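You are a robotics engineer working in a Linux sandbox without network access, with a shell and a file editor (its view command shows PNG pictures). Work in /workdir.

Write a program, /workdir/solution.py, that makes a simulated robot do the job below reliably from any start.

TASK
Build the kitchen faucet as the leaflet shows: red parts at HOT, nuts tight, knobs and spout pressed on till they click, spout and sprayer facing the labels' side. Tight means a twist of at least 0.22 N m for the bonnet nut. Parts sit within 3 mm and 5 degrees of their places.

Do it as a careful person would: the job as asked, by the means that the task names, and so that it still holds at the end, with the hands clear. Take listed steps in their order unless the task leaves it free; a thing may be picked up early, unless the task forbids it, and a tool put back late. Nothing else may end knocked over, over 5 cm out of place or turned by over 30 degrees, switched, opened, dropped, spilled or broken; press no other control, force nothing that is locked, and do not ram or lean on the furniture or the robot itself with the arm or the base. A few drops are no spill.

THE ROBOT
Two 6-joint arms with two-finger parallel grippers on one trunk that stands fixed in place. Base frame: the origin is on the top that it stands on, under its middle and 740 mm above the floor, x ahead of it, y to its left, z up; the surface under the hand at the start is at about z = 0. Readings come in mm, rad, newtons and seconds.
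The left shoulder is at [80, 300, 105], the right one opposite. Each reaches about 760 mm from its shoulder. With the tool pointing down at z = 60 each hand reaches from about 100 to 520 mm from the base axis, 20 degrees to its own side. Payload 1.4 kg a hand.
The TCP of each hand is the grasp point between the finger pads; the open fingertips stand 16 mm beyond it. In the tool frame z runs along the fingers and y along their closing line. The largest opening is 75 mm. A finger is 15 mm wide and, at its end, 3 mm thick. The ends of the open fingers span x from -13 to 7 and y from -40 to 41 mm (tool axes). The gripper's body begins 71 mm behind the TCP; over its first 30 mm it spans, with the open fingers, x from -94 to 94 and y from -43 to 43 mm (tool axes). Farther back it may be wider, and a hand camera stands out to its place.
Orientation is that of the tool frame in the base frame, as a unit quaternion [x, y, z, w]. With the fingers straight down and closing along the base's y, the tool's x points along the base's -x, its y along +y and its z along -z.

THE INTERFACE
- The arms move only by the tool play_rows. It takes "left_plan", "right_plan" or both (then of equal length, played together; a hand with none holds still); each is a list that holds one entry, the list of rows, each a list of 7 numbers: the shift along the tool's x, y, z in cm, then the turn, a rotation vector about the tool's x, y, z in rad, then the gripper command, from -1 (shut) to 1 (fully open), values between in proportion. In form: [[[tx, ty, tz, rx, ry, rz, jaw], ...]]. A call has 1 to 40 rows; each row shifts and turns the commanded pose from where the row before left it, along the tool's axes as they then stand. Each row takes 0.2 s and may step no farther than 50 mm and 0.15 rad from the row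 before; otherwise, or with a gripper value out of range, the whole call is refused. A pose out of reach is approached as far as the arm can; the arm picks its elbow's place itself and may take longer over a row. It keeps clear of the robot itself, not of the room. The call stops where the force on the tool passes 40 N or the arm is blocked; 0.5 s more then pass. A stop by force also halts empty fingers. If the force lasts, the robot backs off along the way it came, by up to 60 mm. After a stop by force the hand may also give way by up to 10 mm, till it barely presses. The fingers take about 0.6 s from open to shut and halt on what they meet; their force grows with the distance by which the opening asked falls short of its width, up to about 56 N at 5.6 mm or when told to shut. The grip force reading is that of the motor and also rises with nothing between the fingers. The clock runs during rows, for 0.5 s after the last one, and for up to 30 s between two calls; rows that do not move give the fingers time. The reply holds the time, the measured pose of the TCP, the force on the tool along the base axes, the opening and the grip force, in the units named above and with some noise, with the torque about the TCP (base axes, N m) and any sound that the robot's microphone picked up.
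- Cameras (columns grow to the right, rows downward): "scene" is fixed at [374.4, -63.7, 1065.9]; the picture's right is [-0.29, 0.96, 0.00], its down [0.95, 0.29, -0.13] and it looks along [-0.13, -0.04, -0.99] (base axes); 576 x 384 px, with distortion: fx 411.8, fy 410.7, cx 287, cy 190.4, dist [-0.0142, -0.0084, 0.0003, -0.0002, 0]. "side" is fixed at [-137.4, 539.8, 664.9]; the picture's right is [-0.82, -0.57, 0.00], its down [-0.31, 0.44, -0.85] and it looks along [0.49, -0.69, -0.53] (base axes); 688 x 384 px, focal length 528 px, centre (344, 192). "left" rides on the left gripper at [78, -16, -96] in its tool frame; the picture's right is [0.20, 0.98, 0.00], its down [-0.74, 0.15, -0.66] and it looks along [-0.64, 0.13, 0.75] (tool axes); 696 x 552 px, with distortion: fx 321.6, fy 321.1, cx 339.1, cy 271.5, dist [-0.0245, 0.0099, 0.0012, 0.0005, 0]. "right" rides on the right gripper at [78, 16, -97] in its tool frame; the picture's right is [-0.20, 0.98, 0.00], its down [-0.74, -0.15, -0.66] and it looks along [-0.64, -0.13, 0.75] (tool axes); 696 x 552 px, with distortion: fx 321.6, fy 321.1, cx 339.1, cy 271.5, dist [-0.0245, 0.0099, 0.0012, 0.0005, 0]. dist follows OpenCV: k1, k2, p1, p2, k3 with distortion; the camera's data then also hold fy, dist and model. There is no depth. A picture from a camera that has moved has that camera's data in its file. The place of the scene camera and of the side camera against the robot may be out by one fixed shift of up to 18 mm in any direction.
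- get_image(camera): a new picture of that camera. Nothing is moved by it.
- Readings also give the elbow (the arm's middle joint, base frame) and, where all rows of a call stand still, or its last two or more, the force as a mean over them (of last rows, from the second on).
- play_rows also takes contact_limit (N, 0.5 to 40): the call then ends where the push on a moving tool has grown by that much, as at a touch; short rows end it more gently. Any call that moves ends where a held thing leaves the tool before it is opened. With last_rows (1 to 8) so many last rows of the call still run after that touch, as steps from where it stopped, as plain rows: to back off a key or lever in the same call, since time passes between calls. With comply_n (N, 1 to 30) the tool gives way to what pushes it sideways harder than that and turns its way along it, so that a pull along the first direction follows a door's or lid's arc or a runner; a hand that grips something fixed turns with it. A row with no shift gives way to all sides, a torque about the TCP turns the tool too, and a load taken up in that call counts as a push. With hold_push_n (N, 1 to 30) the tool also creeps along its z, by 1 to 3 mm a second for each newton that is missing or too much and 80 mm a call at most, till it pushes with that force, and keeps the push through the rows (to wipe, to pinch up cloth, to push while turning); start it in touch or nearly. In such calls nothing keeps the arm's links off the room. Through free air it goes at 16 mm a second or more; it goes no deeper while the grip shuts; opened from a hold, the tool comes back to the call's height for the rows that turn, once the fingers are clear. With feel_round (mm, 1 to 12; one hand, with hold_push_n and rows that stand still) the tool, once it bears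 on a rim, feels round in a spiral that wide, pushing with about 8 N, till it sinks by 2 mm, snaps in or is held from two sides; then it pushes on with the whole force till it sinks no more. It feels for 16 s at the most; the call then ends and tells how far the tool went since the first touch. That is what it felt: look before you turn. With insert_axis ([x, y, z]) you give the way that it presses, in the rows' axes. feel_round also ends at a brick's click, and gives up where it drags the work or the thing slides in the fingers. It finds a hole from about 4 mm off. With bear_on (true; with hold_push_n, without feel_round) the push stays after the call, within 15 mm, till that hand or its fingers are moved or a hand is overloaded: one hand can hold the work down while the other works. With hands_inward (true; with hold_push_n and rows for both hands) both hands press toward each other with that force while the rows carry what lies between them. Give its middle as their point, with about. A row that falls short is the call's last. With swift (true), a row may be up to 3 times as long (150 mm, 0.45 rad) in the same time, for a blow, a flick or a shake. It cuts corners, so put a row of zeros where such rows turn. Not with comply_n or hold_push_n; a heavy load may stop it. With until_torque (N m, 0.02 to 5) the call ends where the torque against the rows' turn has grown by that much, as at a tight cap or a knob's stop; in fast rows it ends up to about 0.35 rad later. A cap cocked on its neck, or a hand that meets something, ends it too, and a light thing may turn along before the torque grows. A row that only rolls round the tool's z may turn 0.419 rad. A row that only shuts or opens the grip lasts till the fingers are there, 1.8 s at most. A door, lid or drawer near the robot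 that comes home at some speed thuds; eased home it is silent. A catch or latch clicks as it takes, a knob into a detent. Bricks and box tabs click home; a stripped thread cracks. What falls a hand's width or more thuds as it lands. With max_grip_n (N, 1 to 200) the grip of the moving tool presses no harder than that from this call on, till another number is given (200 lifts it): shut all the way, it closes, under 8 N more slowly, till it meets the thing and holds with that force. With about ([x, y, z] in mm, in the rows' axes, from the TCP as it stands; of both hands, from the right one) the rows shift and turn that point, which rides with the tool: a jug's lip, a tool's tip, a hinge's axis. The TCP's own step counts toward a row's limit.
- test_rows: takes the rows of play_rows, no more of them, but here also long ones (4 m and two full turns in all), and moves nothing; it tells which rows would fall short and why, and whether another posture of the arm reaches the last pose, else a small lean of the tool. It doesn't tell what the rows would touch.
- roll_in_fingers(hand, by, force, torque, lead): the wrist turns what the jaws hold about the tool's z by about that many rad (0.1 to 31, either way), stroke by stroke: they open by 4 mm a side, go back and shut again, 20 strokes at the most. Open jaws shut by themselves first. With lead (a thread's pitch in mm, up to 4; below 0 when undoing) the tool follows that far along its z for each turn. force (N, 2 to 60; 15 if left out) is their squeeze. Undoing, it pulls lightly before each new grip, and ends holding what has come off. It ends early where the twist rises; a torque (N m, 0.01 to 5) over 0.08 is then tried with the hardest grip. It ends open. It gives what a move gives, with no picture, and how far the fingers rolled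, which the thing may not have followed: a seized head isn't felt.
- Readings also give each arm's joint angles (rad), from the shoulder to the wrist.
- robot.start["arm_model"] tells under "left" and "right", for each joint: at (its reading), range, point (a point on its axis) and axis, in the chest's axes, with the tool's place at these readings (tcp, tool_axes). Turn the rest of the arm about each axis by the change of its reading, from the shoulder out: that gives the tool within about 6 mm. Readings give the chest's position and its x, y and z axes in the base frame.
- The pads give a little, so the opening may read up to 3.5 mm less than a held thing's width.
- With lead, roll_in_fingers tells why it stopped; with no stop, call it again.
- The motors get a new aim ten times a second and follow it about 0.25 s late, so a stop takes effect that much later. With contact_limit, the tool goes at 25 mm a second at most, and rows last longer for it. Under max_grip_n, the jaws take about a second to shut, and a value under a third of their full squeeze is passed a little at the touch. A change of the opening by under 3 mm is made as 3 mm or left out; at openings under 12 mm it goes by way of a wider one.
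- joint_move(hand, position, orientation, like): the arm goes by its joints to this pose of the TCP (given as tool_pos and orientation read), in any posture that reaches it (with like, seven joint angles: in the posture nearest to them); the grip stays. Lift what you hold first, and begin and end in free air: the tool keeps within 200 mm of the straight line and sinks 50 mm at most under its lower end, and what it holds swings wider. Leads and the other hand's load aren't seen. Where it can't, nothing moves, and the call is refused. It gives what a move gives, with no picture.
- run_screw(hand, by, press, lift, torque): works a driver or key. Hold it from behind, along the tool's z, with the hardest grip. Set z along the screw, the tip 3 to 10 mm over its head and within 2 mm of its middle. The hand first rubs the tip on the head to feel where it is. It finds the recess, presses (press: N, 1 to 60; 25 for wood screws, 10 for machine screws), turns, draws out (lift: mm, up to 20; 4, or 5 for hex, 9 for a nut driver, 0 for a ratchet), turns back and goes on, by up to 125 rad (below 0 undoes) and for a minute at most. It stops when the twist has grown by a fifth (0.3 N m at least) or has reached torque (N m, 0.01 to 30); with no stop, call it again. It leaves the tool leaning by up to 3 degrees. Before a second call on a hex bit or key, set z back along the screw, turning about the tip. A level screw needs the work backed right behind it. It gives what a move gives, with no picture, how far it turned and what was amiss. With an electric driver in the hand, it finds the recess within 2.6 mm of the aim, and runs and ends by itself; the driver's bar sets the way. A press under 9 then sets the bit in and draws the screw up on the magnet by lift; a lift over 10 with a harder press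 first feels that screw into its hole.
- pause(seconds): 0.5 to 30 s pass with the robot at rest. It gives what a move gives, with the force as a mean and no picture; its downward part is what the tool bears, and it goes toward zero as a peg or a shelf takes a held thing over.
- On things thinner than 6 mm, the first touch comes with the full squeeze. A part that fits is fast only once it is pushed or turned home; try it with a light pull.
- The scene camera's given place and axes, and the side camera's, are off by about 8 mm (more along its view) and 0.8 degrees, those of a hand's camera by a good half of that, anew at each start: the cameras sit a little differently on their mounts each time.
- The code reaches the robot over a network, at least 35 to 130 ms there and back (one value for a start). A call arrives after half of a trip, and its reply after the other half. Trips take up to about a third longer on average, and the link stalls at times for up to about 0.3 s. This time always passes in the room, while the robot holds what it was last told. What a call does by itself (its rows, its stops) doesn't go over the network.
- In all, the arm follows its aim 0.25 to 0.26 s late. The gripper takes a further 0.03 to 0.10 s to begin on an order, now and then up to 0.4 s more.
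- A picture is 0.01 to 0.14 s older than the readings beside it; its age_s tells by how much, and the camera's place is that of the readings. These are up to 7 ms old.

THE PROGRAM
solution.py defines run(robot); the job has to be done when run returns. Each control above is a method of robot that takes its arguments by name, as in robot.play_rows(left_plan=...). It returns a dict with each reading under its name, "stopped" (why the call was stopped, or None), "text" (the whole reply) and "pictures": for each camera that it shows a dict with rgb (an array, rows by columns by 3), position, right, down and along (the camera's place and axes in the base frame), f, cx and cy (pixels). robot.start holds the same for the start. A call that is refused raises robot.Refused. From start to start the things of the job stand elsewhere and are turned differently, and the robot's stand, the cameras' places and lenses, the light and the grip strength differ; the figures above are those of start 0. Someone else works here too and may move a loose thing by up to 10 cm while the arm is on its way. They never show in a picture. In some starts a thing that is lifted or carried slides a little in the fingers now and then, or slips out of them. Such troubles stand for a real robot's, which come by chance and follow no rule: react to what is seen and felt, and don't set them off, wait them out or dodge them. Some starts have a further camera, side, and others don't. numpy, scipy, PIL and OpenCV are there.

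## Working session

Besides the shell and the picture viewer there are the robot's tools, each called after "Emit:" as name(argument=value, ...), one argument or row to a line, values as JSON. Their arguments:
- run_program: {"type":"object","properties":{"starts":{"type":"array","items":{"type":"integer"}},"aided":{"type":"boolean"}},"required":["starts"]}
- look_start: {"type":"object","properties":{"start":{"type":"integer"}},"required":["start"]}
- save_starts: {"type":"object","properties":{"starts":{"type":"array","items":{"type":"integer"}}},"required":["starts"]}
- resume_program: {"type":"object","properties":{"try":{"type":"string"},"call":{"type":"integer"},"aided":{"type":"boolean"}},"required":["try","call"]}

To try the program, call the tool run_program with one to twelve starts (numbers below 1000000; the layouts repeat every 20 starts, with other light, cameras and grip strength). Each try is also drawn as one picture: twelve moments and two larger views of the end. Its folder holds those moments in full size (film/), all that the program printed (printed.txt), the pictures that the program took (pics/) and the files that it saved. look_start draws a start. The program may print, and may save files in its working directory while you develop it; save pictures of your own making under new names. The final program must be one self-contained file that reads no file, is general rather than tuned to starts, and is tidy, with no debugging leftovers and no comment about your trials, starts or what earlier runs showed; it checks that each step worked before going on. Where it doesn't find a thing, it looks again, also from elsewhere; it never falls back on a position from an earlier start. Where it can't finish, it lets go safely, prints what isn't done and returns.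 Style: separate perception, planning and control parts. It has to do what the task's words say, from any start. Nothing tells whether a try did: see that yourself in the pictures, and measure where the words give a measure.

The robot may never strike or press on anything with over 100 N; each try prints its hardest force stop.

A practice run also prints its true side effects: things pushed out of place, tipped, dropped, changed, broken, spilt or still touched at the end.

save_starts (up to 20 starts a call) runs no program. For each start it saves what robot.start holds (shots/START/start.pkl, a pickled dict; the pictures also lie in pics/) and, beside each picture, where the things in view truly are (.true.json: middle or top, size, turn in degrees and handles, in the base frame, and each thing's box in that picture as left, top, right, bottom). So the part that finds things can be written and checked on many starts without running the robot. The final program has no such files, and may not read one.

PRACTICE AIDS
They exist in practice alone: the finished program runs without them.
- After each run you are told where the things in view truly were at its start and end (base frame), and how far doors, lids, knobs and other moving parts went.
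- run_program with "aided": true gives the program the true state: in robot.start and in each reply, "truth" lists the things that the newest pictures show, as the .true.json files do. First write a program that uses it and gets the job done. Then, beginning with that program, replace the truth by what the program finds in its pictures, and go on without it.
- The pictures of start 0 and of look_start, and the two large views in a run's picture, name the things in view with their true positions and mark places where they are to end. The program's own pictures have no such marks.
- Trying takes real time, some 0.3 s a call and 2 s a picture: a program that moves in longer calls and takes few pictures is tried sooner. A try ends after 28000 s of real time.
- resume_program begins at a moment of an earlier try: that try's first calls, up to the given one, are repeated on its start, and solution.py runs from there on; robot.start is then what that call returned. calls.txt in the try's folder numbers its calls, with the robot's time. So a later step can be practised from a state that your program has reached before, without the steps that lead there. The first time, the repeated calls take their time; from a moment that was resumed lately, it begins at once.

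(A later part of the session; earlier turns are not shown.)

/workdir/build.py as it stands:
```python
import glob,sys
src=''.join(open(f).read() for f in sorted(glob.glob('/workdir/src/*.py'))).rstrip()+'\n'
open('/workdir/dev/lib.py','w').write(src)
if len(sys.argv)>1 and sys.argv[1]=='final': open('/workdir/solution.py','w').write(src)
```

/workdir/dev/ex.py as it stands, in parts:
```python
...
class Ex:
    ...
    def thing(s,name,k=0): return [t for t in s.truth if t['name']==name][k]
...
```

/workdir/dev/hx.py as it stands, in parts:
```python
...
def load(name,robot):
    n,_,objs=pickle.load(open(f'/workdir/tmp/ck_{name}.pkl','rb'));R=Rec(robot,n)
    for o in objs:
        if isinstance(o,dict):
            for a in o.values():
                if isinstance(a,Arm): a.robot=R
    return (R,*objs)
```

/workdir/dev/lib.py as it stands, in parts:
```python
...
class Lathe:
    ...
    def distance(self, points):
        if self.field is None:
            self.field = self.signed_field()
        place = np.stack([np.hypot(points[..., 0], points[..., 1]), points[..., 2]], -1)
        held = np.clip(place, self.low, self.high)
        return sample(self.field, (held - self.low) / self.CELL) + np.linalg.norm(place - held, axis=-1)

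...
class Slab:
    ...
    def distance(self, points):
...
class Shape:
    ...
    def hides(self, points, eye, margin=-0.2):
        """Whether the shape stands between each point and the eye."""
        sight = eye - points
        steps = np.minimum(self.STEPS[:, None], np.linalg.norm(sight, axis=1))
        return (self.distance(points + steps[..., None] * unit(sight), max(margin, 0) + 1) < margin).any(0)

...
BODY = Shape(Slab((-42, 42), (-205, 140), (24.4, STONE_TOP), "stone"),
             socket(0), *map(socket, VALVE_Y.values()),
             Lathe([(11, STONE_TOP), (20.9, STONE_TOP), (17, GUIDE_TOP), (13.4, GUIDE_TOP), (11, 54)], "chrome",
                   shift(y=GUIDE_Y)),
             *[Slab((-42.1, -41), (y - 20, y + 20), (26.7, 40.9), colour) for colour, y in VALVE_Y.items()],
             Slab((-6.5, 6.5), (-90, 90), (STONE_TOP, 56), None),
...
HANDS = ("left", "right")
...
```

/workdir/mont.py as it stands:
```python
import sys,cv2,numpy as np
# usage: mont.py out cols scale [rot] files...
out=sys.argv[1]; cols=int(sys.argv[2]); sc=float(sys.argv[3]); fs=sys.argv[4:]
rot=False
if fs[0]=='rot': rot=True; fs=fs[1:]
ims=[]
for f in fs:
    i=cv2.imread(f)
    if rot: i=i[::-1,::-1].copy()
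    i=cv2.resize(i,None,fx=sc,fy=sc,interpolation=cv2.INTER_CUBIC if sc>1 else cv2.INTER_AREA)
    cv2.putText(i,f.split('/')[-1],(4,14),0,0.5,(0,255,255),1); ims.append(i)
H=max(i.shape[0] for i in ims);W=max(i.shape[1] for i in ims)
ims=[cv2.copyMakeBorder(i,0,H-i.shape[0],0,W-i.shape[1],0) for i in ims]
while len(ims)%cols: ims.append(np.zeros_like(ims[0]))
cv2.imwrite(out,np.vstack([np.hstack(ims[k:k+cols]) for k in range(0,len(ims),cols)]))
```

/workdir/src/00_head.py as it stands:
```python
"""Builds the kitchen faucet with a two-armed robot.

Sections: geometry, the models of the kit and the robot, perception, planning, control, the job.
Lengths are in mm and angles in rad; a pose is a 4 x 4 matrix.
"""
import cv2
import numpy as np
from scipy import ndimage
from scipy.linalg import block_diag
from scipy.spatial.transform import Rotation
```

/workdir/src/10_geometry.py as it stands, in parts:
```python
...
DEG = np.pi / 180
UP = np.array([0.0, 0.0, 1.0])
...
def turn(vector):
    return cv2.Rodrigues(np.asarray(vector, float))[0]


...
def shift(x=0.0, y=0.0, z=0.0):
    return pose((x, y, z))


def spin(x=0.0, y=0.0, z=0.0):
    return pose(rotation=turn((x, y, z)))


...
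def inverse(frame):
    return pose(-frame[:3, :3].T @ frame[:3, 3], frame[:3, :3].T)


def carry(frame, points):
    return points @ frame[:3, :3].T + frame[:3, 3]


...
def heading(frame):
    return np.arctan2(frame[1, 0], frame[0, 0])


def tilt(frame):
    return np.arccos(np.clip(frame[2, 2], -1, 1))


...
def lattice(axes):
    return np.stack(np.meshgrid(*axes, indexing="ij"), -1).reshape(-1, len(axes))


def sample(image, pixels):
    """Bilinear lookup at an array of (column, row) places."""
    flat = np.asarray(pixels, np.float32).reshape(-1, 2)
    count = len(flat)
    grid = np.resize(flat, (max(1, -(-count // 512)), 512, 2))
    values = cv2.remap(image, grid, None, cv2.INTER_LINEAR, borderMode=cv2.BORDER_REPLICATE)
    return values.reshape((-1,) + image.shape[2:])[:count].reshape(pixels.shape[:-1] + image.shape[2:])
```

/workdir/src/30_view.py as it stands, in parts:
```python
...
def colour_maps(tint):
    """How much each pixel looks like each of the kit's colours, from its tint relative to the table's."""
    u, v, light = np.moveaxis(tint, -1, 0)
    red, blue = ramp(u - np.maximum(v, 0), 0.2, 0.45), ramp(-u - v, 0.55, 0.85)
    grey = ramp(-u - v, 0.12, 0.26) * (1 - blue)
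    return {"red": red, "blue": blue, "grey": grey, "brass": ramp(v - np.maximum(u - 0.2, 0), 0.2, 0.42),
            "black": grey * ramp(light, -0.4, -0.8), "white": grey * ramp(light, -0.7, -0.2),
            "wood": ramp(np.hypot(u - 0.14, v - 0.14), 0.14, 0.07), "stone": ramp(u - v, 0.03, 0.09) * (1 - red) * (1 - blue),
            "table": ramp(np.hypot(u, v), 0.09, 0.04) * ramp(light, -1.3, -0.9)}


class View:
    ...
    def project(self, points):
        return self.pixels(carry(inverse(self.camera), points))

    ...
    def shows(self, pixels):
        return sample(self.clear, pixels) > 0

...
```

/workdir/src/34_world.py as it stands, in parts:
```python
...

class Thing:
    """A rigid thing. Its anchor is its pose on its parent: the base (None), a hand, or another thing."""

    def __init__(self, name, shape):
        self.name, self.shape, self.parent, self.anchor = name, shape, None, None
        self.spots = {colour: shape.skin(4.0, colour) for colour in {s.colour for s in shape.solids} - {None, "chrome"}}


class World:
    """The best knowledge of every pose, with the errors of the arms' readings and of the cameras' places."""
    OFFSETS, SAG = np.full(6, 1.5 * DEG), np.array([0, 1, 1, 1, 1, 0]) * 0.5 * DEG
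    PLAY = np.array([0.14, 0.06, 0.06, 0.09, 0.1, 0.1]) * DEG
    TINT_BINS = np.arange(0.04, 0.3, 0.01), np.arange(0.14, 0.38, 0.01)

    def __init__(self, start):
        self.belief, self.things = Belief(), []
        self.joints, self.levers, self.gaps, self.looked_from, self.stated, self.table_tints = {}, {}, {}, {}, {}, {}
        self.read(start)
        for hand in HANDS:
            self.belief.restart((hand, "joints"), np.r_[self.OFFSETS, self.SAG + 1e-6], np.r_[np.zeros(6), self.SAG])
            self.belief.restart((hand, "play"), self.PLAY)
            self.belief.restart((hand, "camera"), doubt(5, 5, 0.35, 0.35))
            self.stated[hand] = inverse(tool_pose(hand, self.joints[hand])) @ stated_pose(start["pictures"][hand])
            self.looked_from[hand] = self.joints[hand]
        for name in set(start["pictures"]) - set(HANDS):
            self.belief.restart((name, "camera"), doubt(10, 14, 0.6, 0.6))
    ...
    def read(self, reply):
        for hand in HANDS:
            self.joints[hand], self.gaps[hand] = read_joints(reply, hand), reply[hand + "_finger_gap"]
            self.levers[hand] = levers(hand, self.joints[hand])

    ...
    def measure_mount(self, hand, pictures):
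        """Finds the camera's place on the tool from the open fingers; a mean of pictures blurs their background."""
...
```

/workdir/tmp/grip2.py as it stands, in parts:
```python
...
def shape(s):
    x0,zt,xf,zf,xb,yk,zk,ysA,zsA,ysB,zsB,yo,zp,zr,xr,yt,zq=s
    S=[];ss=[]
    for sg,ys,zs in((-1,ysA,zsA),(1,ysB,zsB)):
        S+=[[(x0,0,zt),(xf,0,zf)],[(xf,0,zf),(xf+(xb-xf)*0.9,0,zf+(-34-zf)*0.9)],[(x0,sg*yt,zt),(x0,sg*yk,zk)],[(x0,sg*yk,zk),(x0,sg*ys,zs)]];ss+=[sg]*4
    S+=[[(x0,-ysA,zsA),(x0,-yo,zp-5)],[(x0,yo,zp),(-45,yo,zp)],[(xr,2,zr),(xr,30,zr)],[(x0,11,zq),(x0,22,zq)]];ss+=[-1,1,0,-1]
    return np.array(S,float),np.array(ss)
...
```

Emit:
run_program(
  starts=[30,31,32,33,34,35,36,37,38,39],
  aided=true,
)

```text
start 30: the program ran to its end; ended at 27 s after 21 calls; force stops 0; side effects: none; picture: runs/024_start30/film.png
truly, at the start (base frame, mm): deck plate middle [218.0, -97.0, 13.0], turned -101.0 degrees; red cartridge middle [295.0, 71.0, 27.0], turned -148.0 degrees; blue cartridge middle [383.0, -111.0, 27.0], turned 167.0 degrees; spout ring middle [129.0, -224.0, 8.0], turned 180.0 degrees; side sprayer middle [192.0, -409.0, 60.0], turned 81.0 degrees; bonnet nut middle [121.0, 15.0, 6.0], turned 89.0 degrees; red knob middle [390.0, 66.0, 19.0], turned -164.0 degrees; bonnet nut middle [26.0, 105.0, 6.0], turned -134.0 degrees; blue knob middle [277.0, 158.0, 19.0], turned 77.0 degrees; spout middle [365.0, -388.0, 101.0], turned 157.0 degrees; panel cover middle [295.0, 295.0, 30.0], turned -180.0 degrees; cover rest middle [295.0, 295.0, 9.0], turned -90.0 degrees; faucet leaflet middle [558.0, -119.0, 133.0], turned -87.0 degrees; parts holder middle [290.0, -422.0, 15.0], turned -113.0 degrees; panel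 leaflet middle [564.0, 570.0, 133.0], turned -90.0 degrees
truly, at the end (base frame, mm): deck plate middle [218.0, -97.0, 13.0], turned -101.0 degrees; red cartridge middle [295.0, 71.0, 27.0], turned -148.0 degrees; blue cartridge middle [383.0, -111.0, 27.0], turned 167.0 degrees; spout ring middle [129.0, -224.0, 8.0], turned 180.0 degrees; side sprayer middle [192.0, -409.0, 60.0], turned 81.0 degrees; bonnet nut middle [121.0, 15.0, 6.0], turned 89.0 degrees; red knob middle [390.0, 66.0, 19.0], turned -164.0 degrees; bonnet nut middle [26.0, 105.0, 6.0], turned -134.0 degrees; blue knob middle [277.0, 158.0, 19.0], turned 77.0 degrees; spout middle [365.0, -388.0, 101.0], turned 157.0 degrees; parts holder middle [290.0, -422.0, 15.0], turned -113.0 degrees; panel cover middle [295.0, 295.0, 30.0], turned -180.0 degrees
26.7

start 31: the program ran to its end; ended at 29 s after 21 calls; force stops 0; side effects: none; picture: runs/024_start31/film.png
truly, at the start (base frame, mm): deck plate middle [254.0, -13.0, 13.0], turned -66.0 degrees; red cartridge middle [361.0, 159.0, 27.0], turned -18.0 degrees; blue cartridge middle [493.0, 222.0, 27.0], turned -111.0 degrees; spout ring middle [260.0, -185.0, 8.0], turned -101.0 degrees; side sprayer middle [378.0, -395.0, 60.0], turned 140.0 degrees; bonnet nut middle [101.0, 79.0, 6.0], turned -12.0 degrees; red knob middle [441.0, -24.0, 19.0], turned 25.0 degrees; bonnet nut middle [224.0, 228.0, 6.0], turned -171.0 degrees; blue knob middle [451.0, 141.0, 19.0], turned 6.0 degrees; spout middle [347.0, -256.0, 101.0], turned 166.0 degrees; panel cover middle [345.0, 395.0, 30.0], turned -180.0 degrees; cover rest middle [345.0, 395.0, 9.0], turned -90.0 degrees; parts holder middle [279.0,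 -302.0, 15.0], turned -104.0 degrees; faucet leaflet middle [604.0, -114.0, 133.0], turned -88.0 degrees; panel leaflet middle [614.0, 670.0, 133.0], turned -90.0 degrees
truly, at the end (base frame, mm): deck plate middle [254.0, -13.0, 13.0], turned -66.0 degrees; red cartridge middle [361.0, 159.0, 27.0], turned -18.0 degrees; blue cartridge middle [493.0, 222.0, 27.0], turned -111.0 degrees; spout ring middle [260.0, -185.0, 8.0], turned -101.0 degrees; side sprayer middle [378.0, -395.0, 60.0], turned 140.0 degrees; bonnet nut middle [101.0, 79.0, 6.0], turned -12.0 degrees; red knob middle [441.0, -24.0, 19.0], turned 25.0 degrees; bonnet nut middle [224.0, 228.0, 6.0], turned -171.0 degrees; blue knob middle [451.0, 141.0, 19.0], turned 6.0 degrees; spout middle [347.0, -256.0, 101.0], turned 166.0 degrees; panel cover middle [345.0, 395.0, 30.0], turned -180.0 degrees; cover rest middle [345.0, 395.0, 9.0], turned -90.0 degrees
28.4

start 32: the program ran to its end; ended at 27 s after 21 calls; force stops 0; side effects: none; picture: runs/024_start32/film.png
truly, at the start (base frame, mm): deck plate middle [225.0, 60.0, 13.0], turned -68.0 degrees; red cartridge middle [438.0, 45.0, 27.0], turned -55.0 degrees; blue cartridge middle [357.0, 172.0, 27.0], turned 166.0 degrees; spout ring middle [105.0, -26.0, 8.0], turned 146.0 degrees; side sprayer middle [302.0, -337.0, 60.0], turned 54.0 degrees; bonnet nut middle [148.0, 251.0, 6.0], turned 32.0 degrees; red knob middle [410.0, 239.0, 19.0], turned -100.0 degrees; bonnet nut middle [176.0, 323.0, 6.0], turned 3.0 degrees; blue knob middle [343.0, 287.0, 19.0], turned 0.0 degrees; spout middle [363.0, -193.0, 101.0], turned 161.0 degrees; parts holder middle [291.0, -233.0, 15.0], turned -109.0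 degrees; panel cover middle [345.0, 445.0, 30.0], turned -180.0 degrees; cover rest middle [345.0, 445.0, 9.0], turned -90.0 degrees; faucet leaflet middle [611.0, -16.0, 133.0], turned -89.0 degrees
truly, at the end (base frame, mm): deck plate middle [225.0, 60.0, 13.0], turned -68.0 degrees; red cartridge middle [438.0, 45.0, 27.0], turned -55.0 degrees; blue cartridge middle [357.0, 172.0, 27.0], turned 166.0 degrees; spout ring middle [105.0, -26.0, 8.0], turned 146.0 degrees; side sprayer middle [302.0, -337.0, 60.0], turned 54.0 degrees; bonnet nut middle [148.0, 251.0, 6.0], turned 32.0 degrees; red knob middle [410.0, 239.0, 19.0], turned -100.0 degrees; bonnet nut middle [176.0, 323.0, 6.0], turned 3.0 degrees; blue knob middle [343.0, 287.0, 19.0], turned 0.0 degrees; spout middle [363.0, -193.0, 101.0], turned 161.0 degrees; panel cover middle [345.0, 445.0, 30.0], turned -180.0 degrees; cover rest middle [345.0, 445.0, 9.0], turned -90.0 degrees
26.7

start 33: the program ran to its end; ended at 27 s after 21 calls; force stops 0; side effects: none; picture: runs/024_start33/film.png
truly, at the start (base frame, mm): deck plate middle [162.0, -111.0, 13.0], turned 75.0 degrees; red cartridge middle [420.0, -16.0, 27.0], turned 169.0 degrees; blue cartridge middle [78.0, 52.0, 27.0], turned 8.0 degrees; spout ring middle [175.0, -294.0, 8.0], turned 78.0 degrees; side sprayer middle [338.0, -497.0, 60.0], turned 112.0 degrees; bonnet nut middle [197.0, 79.0, 6.0], turned -71.0 degrees; red knob middle [397.0, 55.0, 19.0], turned 148.0 degrees; bonnet nut middle [133.0, 152.0, 6.0], turned -9.0 degrees; blue knob middle [283.0, 151.0, 19.0], turned -145.0 degrees; spout middle [363.0, -332.0, 101.0], turned -160.0 degrees; panel cover middle [295.0, 295.0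, 30.0], turned -180.0 degrees; cover rest middle [295.0, 295.0, 9.0], turned -90.0 degrees; parts holder middle [332.0, -408.0, 15.0], turned -70.0 degrees; faucet leaflet middle [568.0, -135.0, 133.0], turned -90.0 degrees; panel leaflet middle [564.0, 570.0, 133.0], turned -90.0 degrees
truly, at the end (base frame, mm): deck plate middle [162.0, -111.0, 13.0], turned 75.0 degrees; red cartridge middle [420.0, -16.0, 27.0], turned 169.0 degrees; blue cartridge middle [78.0, 52.0, 27.0], turned 8.0 degrees; spout ring middle [175.0, -294.0, 8.0], turned 78.0 degrees; side sprayer middle [338.0, -497.0, 60.0], turned 112.0 degrees; bonnet nut middle [197.0, 79.0, 6.0], turned -71.0 degrees; red knob middle [397.0, 55.0, 19.0], turned 148.0 degrees; bonnet nut middle [133.0, 152.0, 6.0], turned -9.0 degrees; blue knob middle [283.0, 151.0, 19.0], turned -145.0 degrees; spout middle [363.0, -332.0, 101.0], turned -160.0 degrees; parts holder middle [332.0, -408.0, 15.0], turned -70.0 degrees; panel cover middle [295.0, 295.0, 30.0], turned -180.0 degrees
26.9

start 34: the program ran to its end; ended at 28 s after 21 calls; force stops 0; side effects: none; picture: runs/024_start34/film.png
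truly, at the start (base frame, mm): deck plate middle [202.0, -81.0, 13.0], turned 96.0 degrees; red cartridge middle [208.0, 164.0, 27.0], turned 141.0 degrees; blue cartridge middle [475.0, 159.0, 27.0], turned -141.0 degrees; spout ring middle [278.0, -278.0, 8.0], turned -160.0 degrees; side sprayer middle [299.0, -439.0, 60.0], turned 179.0 degrees; bonnet nut middle [92.0, 44.0, 6.0], turned 43.0 degrees; red knob middle [390.0, 81.0, 19.0], turned 132.0 degrees; bonnet nut middle [266.0, 120.0, 6.0], turned -112.0 degrees; blue knob middle [411.0, 188.0, 19.0], turned 89.0 degrees; spout middle [410.0, -301.0, 101.0], turned -179.0 degrees; panel cover middle [345.0, 345.0, 30.0], turned -180.0 degrees; cover rest middle [345.0, 345.0, 9.0], turned -90.0 degrees; parts holder middle [356.0, -363.0, 15.0], turned -89.0 degrees; faucet leaflet middle [614.0, -125.0, 133.0], turned -90.0 degrees; panel leaflet middle [614.0, 620.0, 133.0], turned -90.0 degrees
truly, at the end (base frame, mm): deck plate middle [202.0, -81.0, 13.0], turned 96.0 degrees; red cartridge middle [208.0, 164.0, 27.0], turned 141.0 degrees; blue cartridge middle [475.0, 159.0, 27.0], turned -141.0 degrees; spout ring middle [278.0, -278.0, 8.0], turned -160.0 degrees; side sprayer middle [299.0, -439.0, 60.0], turned 179.0 degrees; bonnet nut middle [92.0, 44.0, 6.0], turned 43.0 degrees; red knob middle [390.0, 81.0, 19.0], turned 132.0 degrees; bonnet nut middle [266.0, 120.0, 6.0], turned -112.0 degrees; blue knob middle [411.0, 188.0, 19.0], turned 89.0 degrees; spout middle [410.0, -301.0, 101.0], turned -179.0 degrees; panel cover middle [345.0, 345.0, 30.0], turned -180.0 degrees
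28.2

start 35: the program ran to its end; ended at 28 s after 21 calls; force stops 0; side effects: none; picture: runs/024_start35/film.png
truly, at the start (base frame, mm): deck plate middle [428.0, -89.0, 13.0], turned -90.0 degrees; red cartridge middle [170.0, -229.0, 27.0], turned -54.0 degrees; blue cartridge middle [139.0, -62.0, 27.0], turned -158.0 degrees; spout ring middle [207.0, -331.0, 8.0], turned -70.0 degrees; side sprayer middle [344.0, -447.0, 60.0], turned 136.0 degrees; bonnet nut middle [214.0, -45.0, 6.0], turned -2.0 degrees; red knob middle [394.0, 107.0, 19.0], turned 172.0 degrees; bonnet nut middle [119.0, 109.0, 6.0], turned -130.0 degrees; blue knob middle [502.0, 206.0, 19.0], turned -161.0 degrees; spout middle [390.0, -329.0, 101.0], turned -180.0 degrees; panel cover middle [295.0, 345.0, 30.0], turned -180.0 degrees; cover rest middle [295.0, 345.0, 9.0], turned -90.0 degrees; parts holder middle [335.0, -390.0, 15.0], turned -90.0 degrees; panel leaflet middle [564.0, 620.0, 133.0], turned -90.0 degrees; faucet leaflet middle [564.0, -125.0, 133.0], turned -90.0 degrees
truly, at the end (base frame, mm): deck plate middle [428.0, -89.0, 13.0], turned -90.0 degrees; red cartridge middle [170.0, -229.0, 27.0], turned -54.0 degrees; blue cartridge middle [139.0, -62.0, 27.0], turned -158.0 degrees; spout ring middle [207.0, -331.0, 8.0], turned -70.0 degrees; side sprayer middle [344.0, -447.0, 60.0], turned 136.0 degrees; bonnet nut middle [214.0, -45.0, 6.0], turned -2.0 degrees; red knob middle [394.0, 107.0, 19.0], turned 172.0 degrees; bonnet nut middle [119.0, 109.0, 6.0], turned -130.0 degrees; blue knob middle [502.0, 206.0, 19.0], turned -161.0 degrees; spout middle [390.0, -329.0, 101.0], turned -180.0 degrees; panel cover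 middle [295.0, 345.0, 30.0], turned -180.0 degrees; cover rest middle [295.0, 345.0, 9.0], turned -90.0 degrees; parts holder middle [335.0, -390.0, 15.0], turned -90.0 degrees
28.4

start 36: the program ran to its end; ended at 28 s after 21 calls; force stops 0; side effects: none; picture: runs/024_start36/film.png
truly, at the start (base frame, mm): deck plate middle [269.0, -14.0, 13.0], turned -85.0 degrees; red cartridge middle [487.0, 204.0, 27.0], turned 49.0 degrees; blue cartridge middle [469.0, -78.0, 27.0], turned 135.0 degrees; spout ring middle [138.0, -119.0, 8.0], turned -131.0 degrees; side sprayer middle [353.0, -392.0, 60.0], turned -104.0 degrees; bonnet nut middle [148.0, 104.0, 6.0], turned 104.0 degrees; red knob middle [427.0, 138.0, 19.0], turned -155.0 degrees; bonnet nut middle [140.0, 169.0, 6.0], turned 5.0 degrees; blue knob middle [459.0, 260.0, 19.0], turned 0.0 degrees; spout middle [433.0, -233.0, 101.0], turned -178.0 degrees; parts holder middle [380.0, -295.0, 15.0], turned -88.0 degrees; panel cover middle [345.0, 395.0, 30.0], turned -180.0 degrees; cover rest middle [345.0, 395.0, 9.0], turned -90.0 degrees; faucet leaflet middle [614.0, -75.0, 133.0], turned -90.0 degrees; panel leaflet middle [614.0, 670.0, 133.0], turned -90.0 degrees
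truly, at the end (base frame, mm): deck plate middle [269.0, -14.0, 13.0], turned -85.0 degrees; red cartridge middle [487.0, 204.0, 27.0], turned 49.0 degrees; blue cartridge middle [469.0, -78.0, 27.0], turned 135.0 degrees; spout ring middle [138.0, -119.0, 8.0], turned -131.0 degrees; side sprayer middle [353.0, -392.0, 60.0], turned -104.0 degrees; bonnet nut middle [148.0, 104.0, 6.0], turned 104.0 degrees; red knob middle [427.0, 138.0, 19.0], turned -155.0 degrees; bonnet nut middle [140.0, 169.0, 6.0], turned 5.0 degrees; blue knob middle [459.0, 260.0, 19.0], turned 0.0 degrees; spout middle [433.0, -233.0, 101.0], turned -178.0 degrees; panel cover middle [345.0, 395.0, 30.0], turned -180.0 degrees
27.4

start 37: the program ran to its end; ended at 28 s after 21 calls; force stops 0; side effects: none; picture: runs/024_start37/film.png
truly, at the start (base frame, mm): deck plate middle [239.0, -55.0, 13.0], turned -83.0 degrees; red cartridge middle [436.0, -156.0, 27.0], turned 39.0 degrees; blue cartridge middle [289.0, 164.0, 27.0], turned -165.0 degrees; spout ring middle [106.0, -60.0, 8.0], turned -143.0 degrees; side sprayer middle [245.0, -402.0, 60.0], turned 75.0 degrees; bonnet nut middle [142.0, 80.0, 6.0], turned -174.0 degrees; red knob middle [424.0, 111.0, 19.0], turned 96.0 degrees; bonnet nut middle [273.0, 220.0, 6.0], turned -133.0 degrees; blue knob middle [465.0, 206.0, 19.0], turned 87.0 degrees; spout middle [365.0, -303.0, 100.0], turned -158.0 degrees; panel cover middle [345.0, 345.0, 30.0], turned -180.0 degrees; cover rest middle [345.0, 345.0, 9.0], turned -90.0 degrees; parts holder middle [337.0, -380.0, 15.0], turned -68.0 degrees; faucet leaflet middle [593.0, -51.0, 133.0], turned -88.0 degrees; panel leaflet middle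 [614.0, 620.0, 133.0], turned -90.0 degrees
truly, at the end (base frame, mm): deck plate middle [239.0, -55.0, 13.0], turned -83.0 degrees; red cartridge middle [436.0, -156.0, 27.0], turned 39.0 degrees; blue cartridge middle [289.0, 164.0, 27.0], turned -165.0 degrees; spout ring middle [106.0, -60.0, 8.0], turned -143.0 degrees; side sprayer middle [245.0, -402.0, 60.0], turned 75.0 degrees; bonnet nut middle [142.0, 80.0, 6.0], turned -174.0 degrees; red knob middle [424.0, 111.0, 19.0], turned 96.0 degrees; bonnet nut middle [273.0, 220.0, 6.0], turned -133.0 degrees; blue knob middle [465.0, 206.0, 19.0], turned 87.0 degrees; spout middle [365.0, -303.0, 100.0], turned -158.0 degrees; panel cover middle [345.0, 345.0, 30.0], turned -180.0 degrees; cover rest middle [345.0, 345.0, 9.0], turned -90.0 degrees
28.3

start 38: the program ran to its end; ended at 28 s after 21 calls; force stops 0; side effects: none; picture: runs/024_start38/film.png
truly, at the start (base frame, mm): deck plate middle [243.0, -18.0, 13.0], turned -93.0 degrees; red cartridge middle [135.0, -16.0, 27.0], turned 85.0 degrees; blue cartridge middle [464.0, 169.0, 27.0], turned 87.0 degrees; spout ring middle [223.0, -268.0, 8.0], turned -79.0 degrees; side sprayer middle [305.0, -335.0, 60.0], turned 50.0 degrees; bonnet nut middle [164.0, 101.0, 6.0], turned -128.0 degrees; red knob middle [397.0, 141.0, 19.0], turned 57.0 degrees; bonnet nut middle [214.0, 184.0, 6.0], turned -17.0 degrees; blue knob middle [408.0, 258.0, 19.0], turned 153.0 degrees; spout middle [468.0, -297.0, 101.0], turned 168.0 degrees; panel cover middle [345.0, 395.0, 30.0], turned -180.0 degrees; cover rest middle [345.0, 395.0, 9.0], turned -90.0 degrees; parts holder middle [402.0, -345.0, 15.0], turned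 -102.0 degrees; faucet leaflet middle [614.0, -75.0, 133.0], turned -90.0 degrees; panel leaflet middle [614.0, 670.0, 133.0], turned -90.0 degrees
truly, at the end (base frame, mm): deck plate middle [243.0, -18.0, 13.0], turned -93.0 degrees; red cartridge middle [135.0, -16.0, 27.0], turned 85.0 degrees; blue cartridge middle [464.0, 169.0, 27.0], turned 87.0 degrees; spout ring middle [223.0, -268.0, 8.0], turned -79.0 degrees; side sprayer middle [305.0, -335.0, 60.0], turned 50.0 degrees; bonnet nut middle [164.0, 101.0, 6.0], turned -128.0 degrees; red knob middle [397.0, 141.0, 19.0], turned 57.0 degrees; bonnet nut middle [214.0, 184.0, 6.0], turned -17.0 degrees; blue knob middle [408.0, 258.0, 19.0], turned 153.0 degrees; spout middle [468.0, -297.0, 101.0], turned 168.0 degrees; panel cover middle [345.0, 395.0, 30.0], turned -180.0 degrees; cover rest middle [345.0, 395.0, 9.0], turned -90.0 degrees
27.9

start 39: the program ran to its end; ended at 27 s after 21 calls; force stops 0; side effects: none; picture: runs/024_start39/film.png
truly, at the start (base frame, mm): deck plate middle [271.0, -187.0, 13.0], turned -96.0 degrees; red cartridge middle [156.0, -175.0, 27.0], turned -41.0 degrees; blue cartridge middle [175.0, -54.0, 27.0], turned 123.0 degrees; spout ring middle [151.0, -301.0, 8.0], turned 90.0 degrees; side sprayer middle [178.0, -443.0, 66.0], turned -55.0 degrees; bonnet nut middle [171.0, 19.0, 6.0], turned -28.0 degrees; red knob middle [423.0, -21.0, 19.0], turned -102.0 degrees; bonnet nut middle [165.0, 99.0, 6.0], turned 177.0 degrees; blue knob middle [538.0, 32.0, 19.0], turned 58.0 degrees; spout middle [308.0, -431.0, 101.0], turned 155.0 degrees; panel cover middle [345.0, 245.0, 30.0], turned -180.0 degrees; cover rest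 middle [345.0, 245.0, 9.0], turned -90.0 degrees; faucet leaflet middle [571.0, -295.0, 133.0], turned -93.0 degrees; parts holder middle [232.0, -463.0, 15.0], turned -115.0 degrees; panel leaflet middle [614.0, 520.0, 133.0], turned -90.0 degrees
truly, at the end (base frame, mm): deck plate middle [271.0, -187.0, 13.0], turned -96.0 degrees; red cartridge middle [156.0, -175.0, 27.0], turned -41.0 degrees; blue cartridge middle [175.0, -54.0, 27.0], turned 123.0 degrees; spout ring middle [151.0, -301.0, 8.0], turned 90.0 degrees; side sprayer middle [178.0, -443.0, 66.0], turned -55.0 degrees; bonnet nut middle [171.0, 19.0, 6.0], turned -28.0 degrees; red knob middle [423.0, -21.0, 19.0], turned -102.0 degrees; bonnet nut middle [165.0, 99.0, 6.0], turned 177.0 degrees; blue knob middle [538.0, 32.0, 19.0], turned 58.0 degrees; spout middle [308.0, -431.0, 101.0], turned 155.0 degrees; parts holder middle [232.0, -463.0, 15.0], turned -115.0 degrees
26.4
```

```bash
cd /workdir; python3 mont.py tmp/a.png 4 0.6 $(ls runs/023_start3/pics/*.png | grep -v "000_\|scene") $(ls runs/024_start39/pics/*.png | grep -v "000_\|scene")
```

```text
(no output)
```

View /workdir/tmp/a.png

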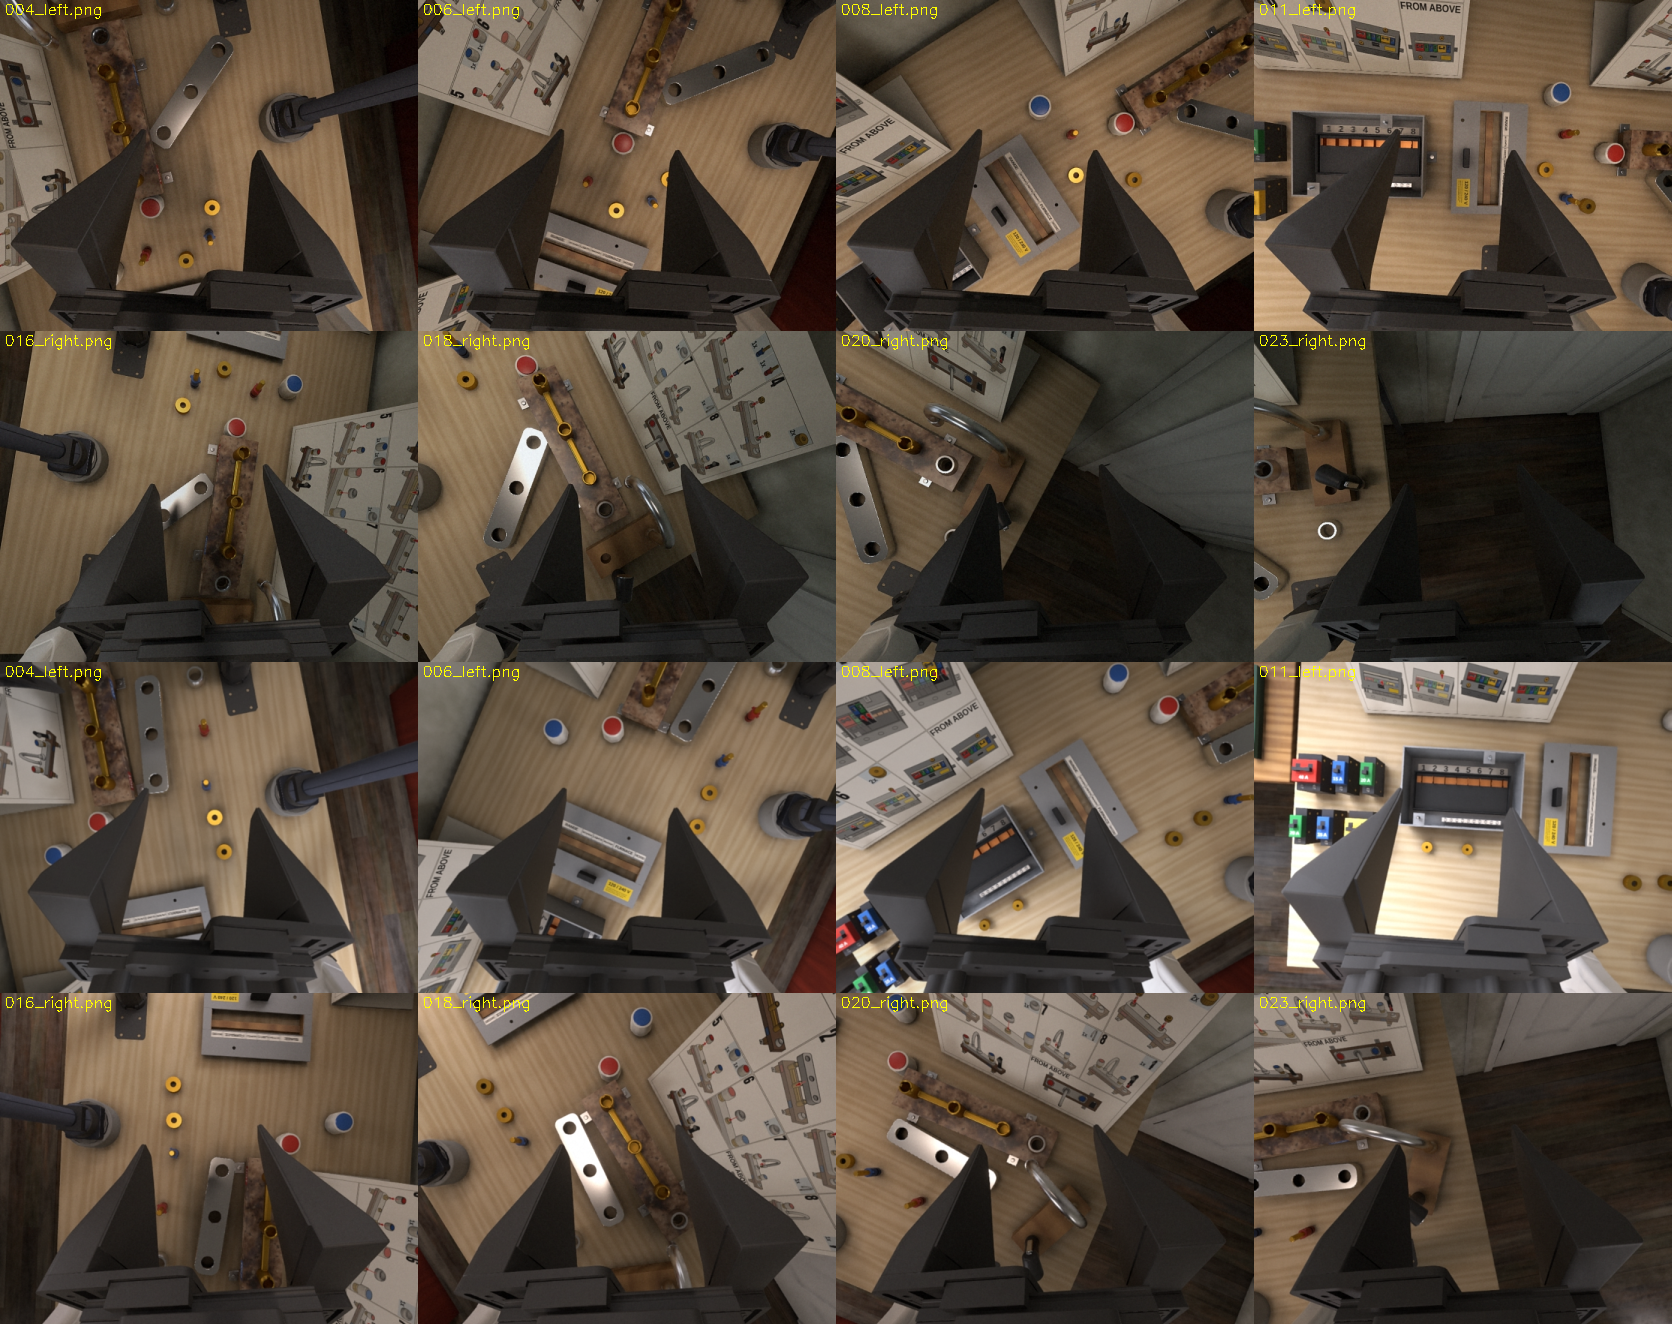

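```bash
cd /workdir; cat > src/36_find.py <<'E'


# ======================================================================================
# Perception: finding things on the table
# ======================================================================================

class TopMap:
    """The colours of some views, laid onto level planes over the table."""
    CELL, CORNER, COUNTS, BORDER = 4.0, np.array([-40.0, -740.0]), (200, 330), 64
    PLACES = (lattice([np.arange(n) for n in COUNTS]) * CELL + CORNER).reshape(*COUNTS, 2)

    def __init__(self, views):
        self.views, self.pixels, self.layers = views, {}, {}

    def seen(self, height):
        """For each view the pixels of a plane's cells, and which of them it shows."""
        if height not in self.pixels:
            places = np.dstack([self.PLACES, np.full(self.COUNTS, height)])
            self.pixels[height] = [(p, view.shows(p)) for view in self.views for p in [view.project(places)]]
        return self.pixels[height]

    def layer(self, colour, height):
        key = colour, 12.0 * round(height / 12)
        if key not in self.layers:
            total, count = 0.03, 0.1
            for view, (pixels, shown) in zip(self.views, self.seen(key[1])):
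                total, count = total + shown * sample(view.colours[colour], pixels), count + shown
            self.layers[key] = np.pad((total / count).astype(np.float32), self.BORDER)
        return self.layers[key]

    def agreement(self, probes, rotation):
        """For each cell, how well the colours fit a thing that stands there with this rotation."""
        total = np.zeros(self.COUNTS, np.float32)
        for colour, points in probes.items():
            points, share = points @ rotation.T, np.zeros(self.COUNTS, np.float32)
            for (i, j), height in zip(np.round(points[:, :2] / self.CELL).astype(int) + self.BORDER, points[:, 2]):
                share += self.layer(colour, height)[i:i + self.COUNTS[0], j:j + self.COUNTS[1]]
            total += np.log(share / len(points) + 0.1)
        return np.exp(total / len(probes)) - 0.1

    def candidates(self, thing, rest, allowed, count):
        """The likeliest poses of a thing that lies on the table in a given way, with their merits."""
        probes = thing.probes(rest)
        step = np.clip(12 / thing.shape.radius, 5 * DEG, 30 * DEG)
        yaws = np.arange(0, thing.symmetry if tilt(rest) < 0.1 else 2 * np.pi, step) if thing.symmetry else [0.0]
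        merits = np.array([self.agreement(probes, turn((0, 0, yaw))) for yaw in yaws]) * allowed
        best, found = merits.max(0), []
        for _ in range(count):
            cell = np.unravel_index(best.argmax(), best.shape)
            frame = shift(*self.PLACES[cell]) @ spin(z=yaws[merits[(slice(None), *cell)].argmax()]) @ rest
            found.append((best[cell], frame))
            best[np.linalg.norm(self.PLACES - self.PLACES[cell], axis=2) < 28] = 0
        return found
E
python3 - <<'E'
s=open('/workdir/src/34_world.py').read()
old=s[s.index('class Thing:'):s.index('class World:')]
new='''class Thing:
    """A rigid thing. Its anchor is its pose on its parent: the base (None), a hand, or another thing."""

    def __init__(self, name, shape, symmetry=2 * np.pi):
        self.name, self.shape, self.symmetry, self.parent, self.anchor = name, shape, symmetry, None, None
        self.colours = sorted({solid.colour for solid in shape.solids} - {None})
        self.spots = {colour: shape.skin(4.0, colour) for colour in self.colours if colour != "chrome"}

    def probes(self, rest):
        """Points of each colour that show from above when it lies in a given way, and points of the table round it."""
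        eye, found = carry(inverse(rest), 1e4 * UP), {}
        for colour in self.colours:
            points = self.shape.skin(3.0, colour)
            inner = np.all([self.shape.distance(points + 2 * turn((0, 0, a))[0] @ rest[:3, :3] - 2 * rest[2, :3]) < 0.5
                            for a in np.arange(4) * np.pi / 2], 0)
            points = points[inner & ~self.shape.hides(points, eye)]
            if len(points) > 5:
                found[colour] = scattered(carry(rest, points), 20)
        skin = carry(rest, self.shape.skin(4.0))
        ground = lattice([np.arange(a - 12, b + 12, 3.0) for a, b in zip(skin.min(0)[:2], skin.max(0)[:2])] + [[0.0]])
        room = cKDTree(skin[:, :2]).query(ground[:, :2])[0]
        return dict(found, table=scattered(ground[(room > 6) & (room < 10)], 24))


'''
s=s.replace(old,new)
open('/workdir/src/34_world.py','w').write(s)
s=open('/workdir/src/10_geometry.py').read()
s=s.replace('''def sample(''','''def scattered(points, count):
    """Some of the points, as far apart as they can be."""
    chosen, nearest = [0], np.full(len(points), np.inf)
    while len(chosen) < min(count, len(points)):
        nearest = np.minimum(nearest, np.linalg.norm(points - points[chosen[-1]], axis=1))
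        chosen.append(nearest.argmax())
    return points[chosen]


def sample(''')
open('/workdir/src/10_geometry.py','w').write(s)
s=open('/workdir/src/00_head.py').read()
s=s.replace('from scipy.spatial.transform','from scipy.spatial import cKDTree\nfrom scipy.spatial.transform')
open('/workdir/src/00_head.py','w').write(s)
s=open('/workdir/src/30_view.py').read()
s=s.replace('"grey": grey,','"chrome": grey,')
open('/workdir/src/30_view.py','w').write(s)
E
python3 build.py
cat > dev/sv.py <<'E'
from hx import *
import json
RUNS={k:f'/workdir/runs/023_start{k}' for k in range(10)};RUNS.update({k:f'/workdir/runs/024_start{k}' for k in range(30,40)})
def load_survey(k):
    st,D=pickle.load(open(RUNS[k]+'/survey.pkl','rb'));truth={}
    for r in [st]+[r for _,r in D]:
        for t in r.get('truth',[]): truth[(t['name'],*np.round(np.array(t['centre'][:2])/1))]=t
    return st,[(h,r) for h,r in D if h in HANDS],list(truth.values())
E
cat > tmp/d1.py <<'E'
import sys;sys.path.insert(0,'/workdir/dev')
from sv import *
body=Thing('body',BODY);print({c:len(p) for c,p in body.probes(np.eye(4)).items()})
ims=[]
for k in map(int,sys.argv[1:]):
    st,D,truth=load_survey(k);W=World(st);t0=time.time()
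    ms=[W.measure_mount(h,[r['pictures'][h] for g,r in D if g==h]) for h in HANDS]
    V=[W.view(h,r['pictures'][h]) for h,r in D]
    c=[TopMap([v]).candidates(body,np.eye(4),1,2) for v in V]
    print(k,np.round(ms,2),' '.join(f'{a[0][0]:.2f}({a[0][1][0,3]:.0f},{a[0][1][1,3]:.0f},{heading(a[0][1])/DEG:.0f})' for a in c),round(time.time()-t0,1))
    for v in (V[1],V[3],V[6]):
        C=v.colours;col=dict(table=(90,160,200),chrome=(200,200,200),stone=(140,60,140),wood=(0,120,0),brass=(0,255,255),red=(0,0,255),blue=(255,0,0),black=(255,255,0))
        im=np.zeros(v.rgb.shape)
        for n,cc in col.items(): im=im*(1-C[n][...,None])+C[n][...,None]*cc
        ims.append(cv2.resize((im*v.clear[...,None]).astype(np.uint8),None,fx=.7,fy=.7,interpolation=cv2.INTER_AREA))
cv2.imwrite('tmp/a.png',np.vstack([np.hstack(ims[k:k+3]) for k in range(0,min(len(ims),9),3)]))
E
python3 tmp/d1.py 3 39 0
```

```text
{'brass': 20, 'chrome': 20, 'stone': 20, 'table': 24}
3 [0.93 0.92] 0.51(336,36,-45) 0.57(316,148,-170) 0.58(308,188,-170) 0.55(132,488,85) 0.57(300,-64,-5) 0.53(324,68,-45) 0.53(340,-16,-5) 0.49(400,-124,65) 5.5
39 [0.88 0.93] 0.52(356,0,-175) 0.51(188,296,85) 0.56(184,316,80) 0.50(172,324,80) 0.52(232,336,15) 0.57(376,-196,0) 0.55(368,-196,0) 0.57(368,-188,-5) 5.5
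0 [0.93 0.91] 0.57(352,4,-170) 0.55(368,24,-175) 0.56(188,316,85) 0.53(564,364,-175) 0.57(340,-4,-175) 0.57(292,-224,-135) 0.62(376,-188,0) 0.58(384,-188,0) 5.4
```

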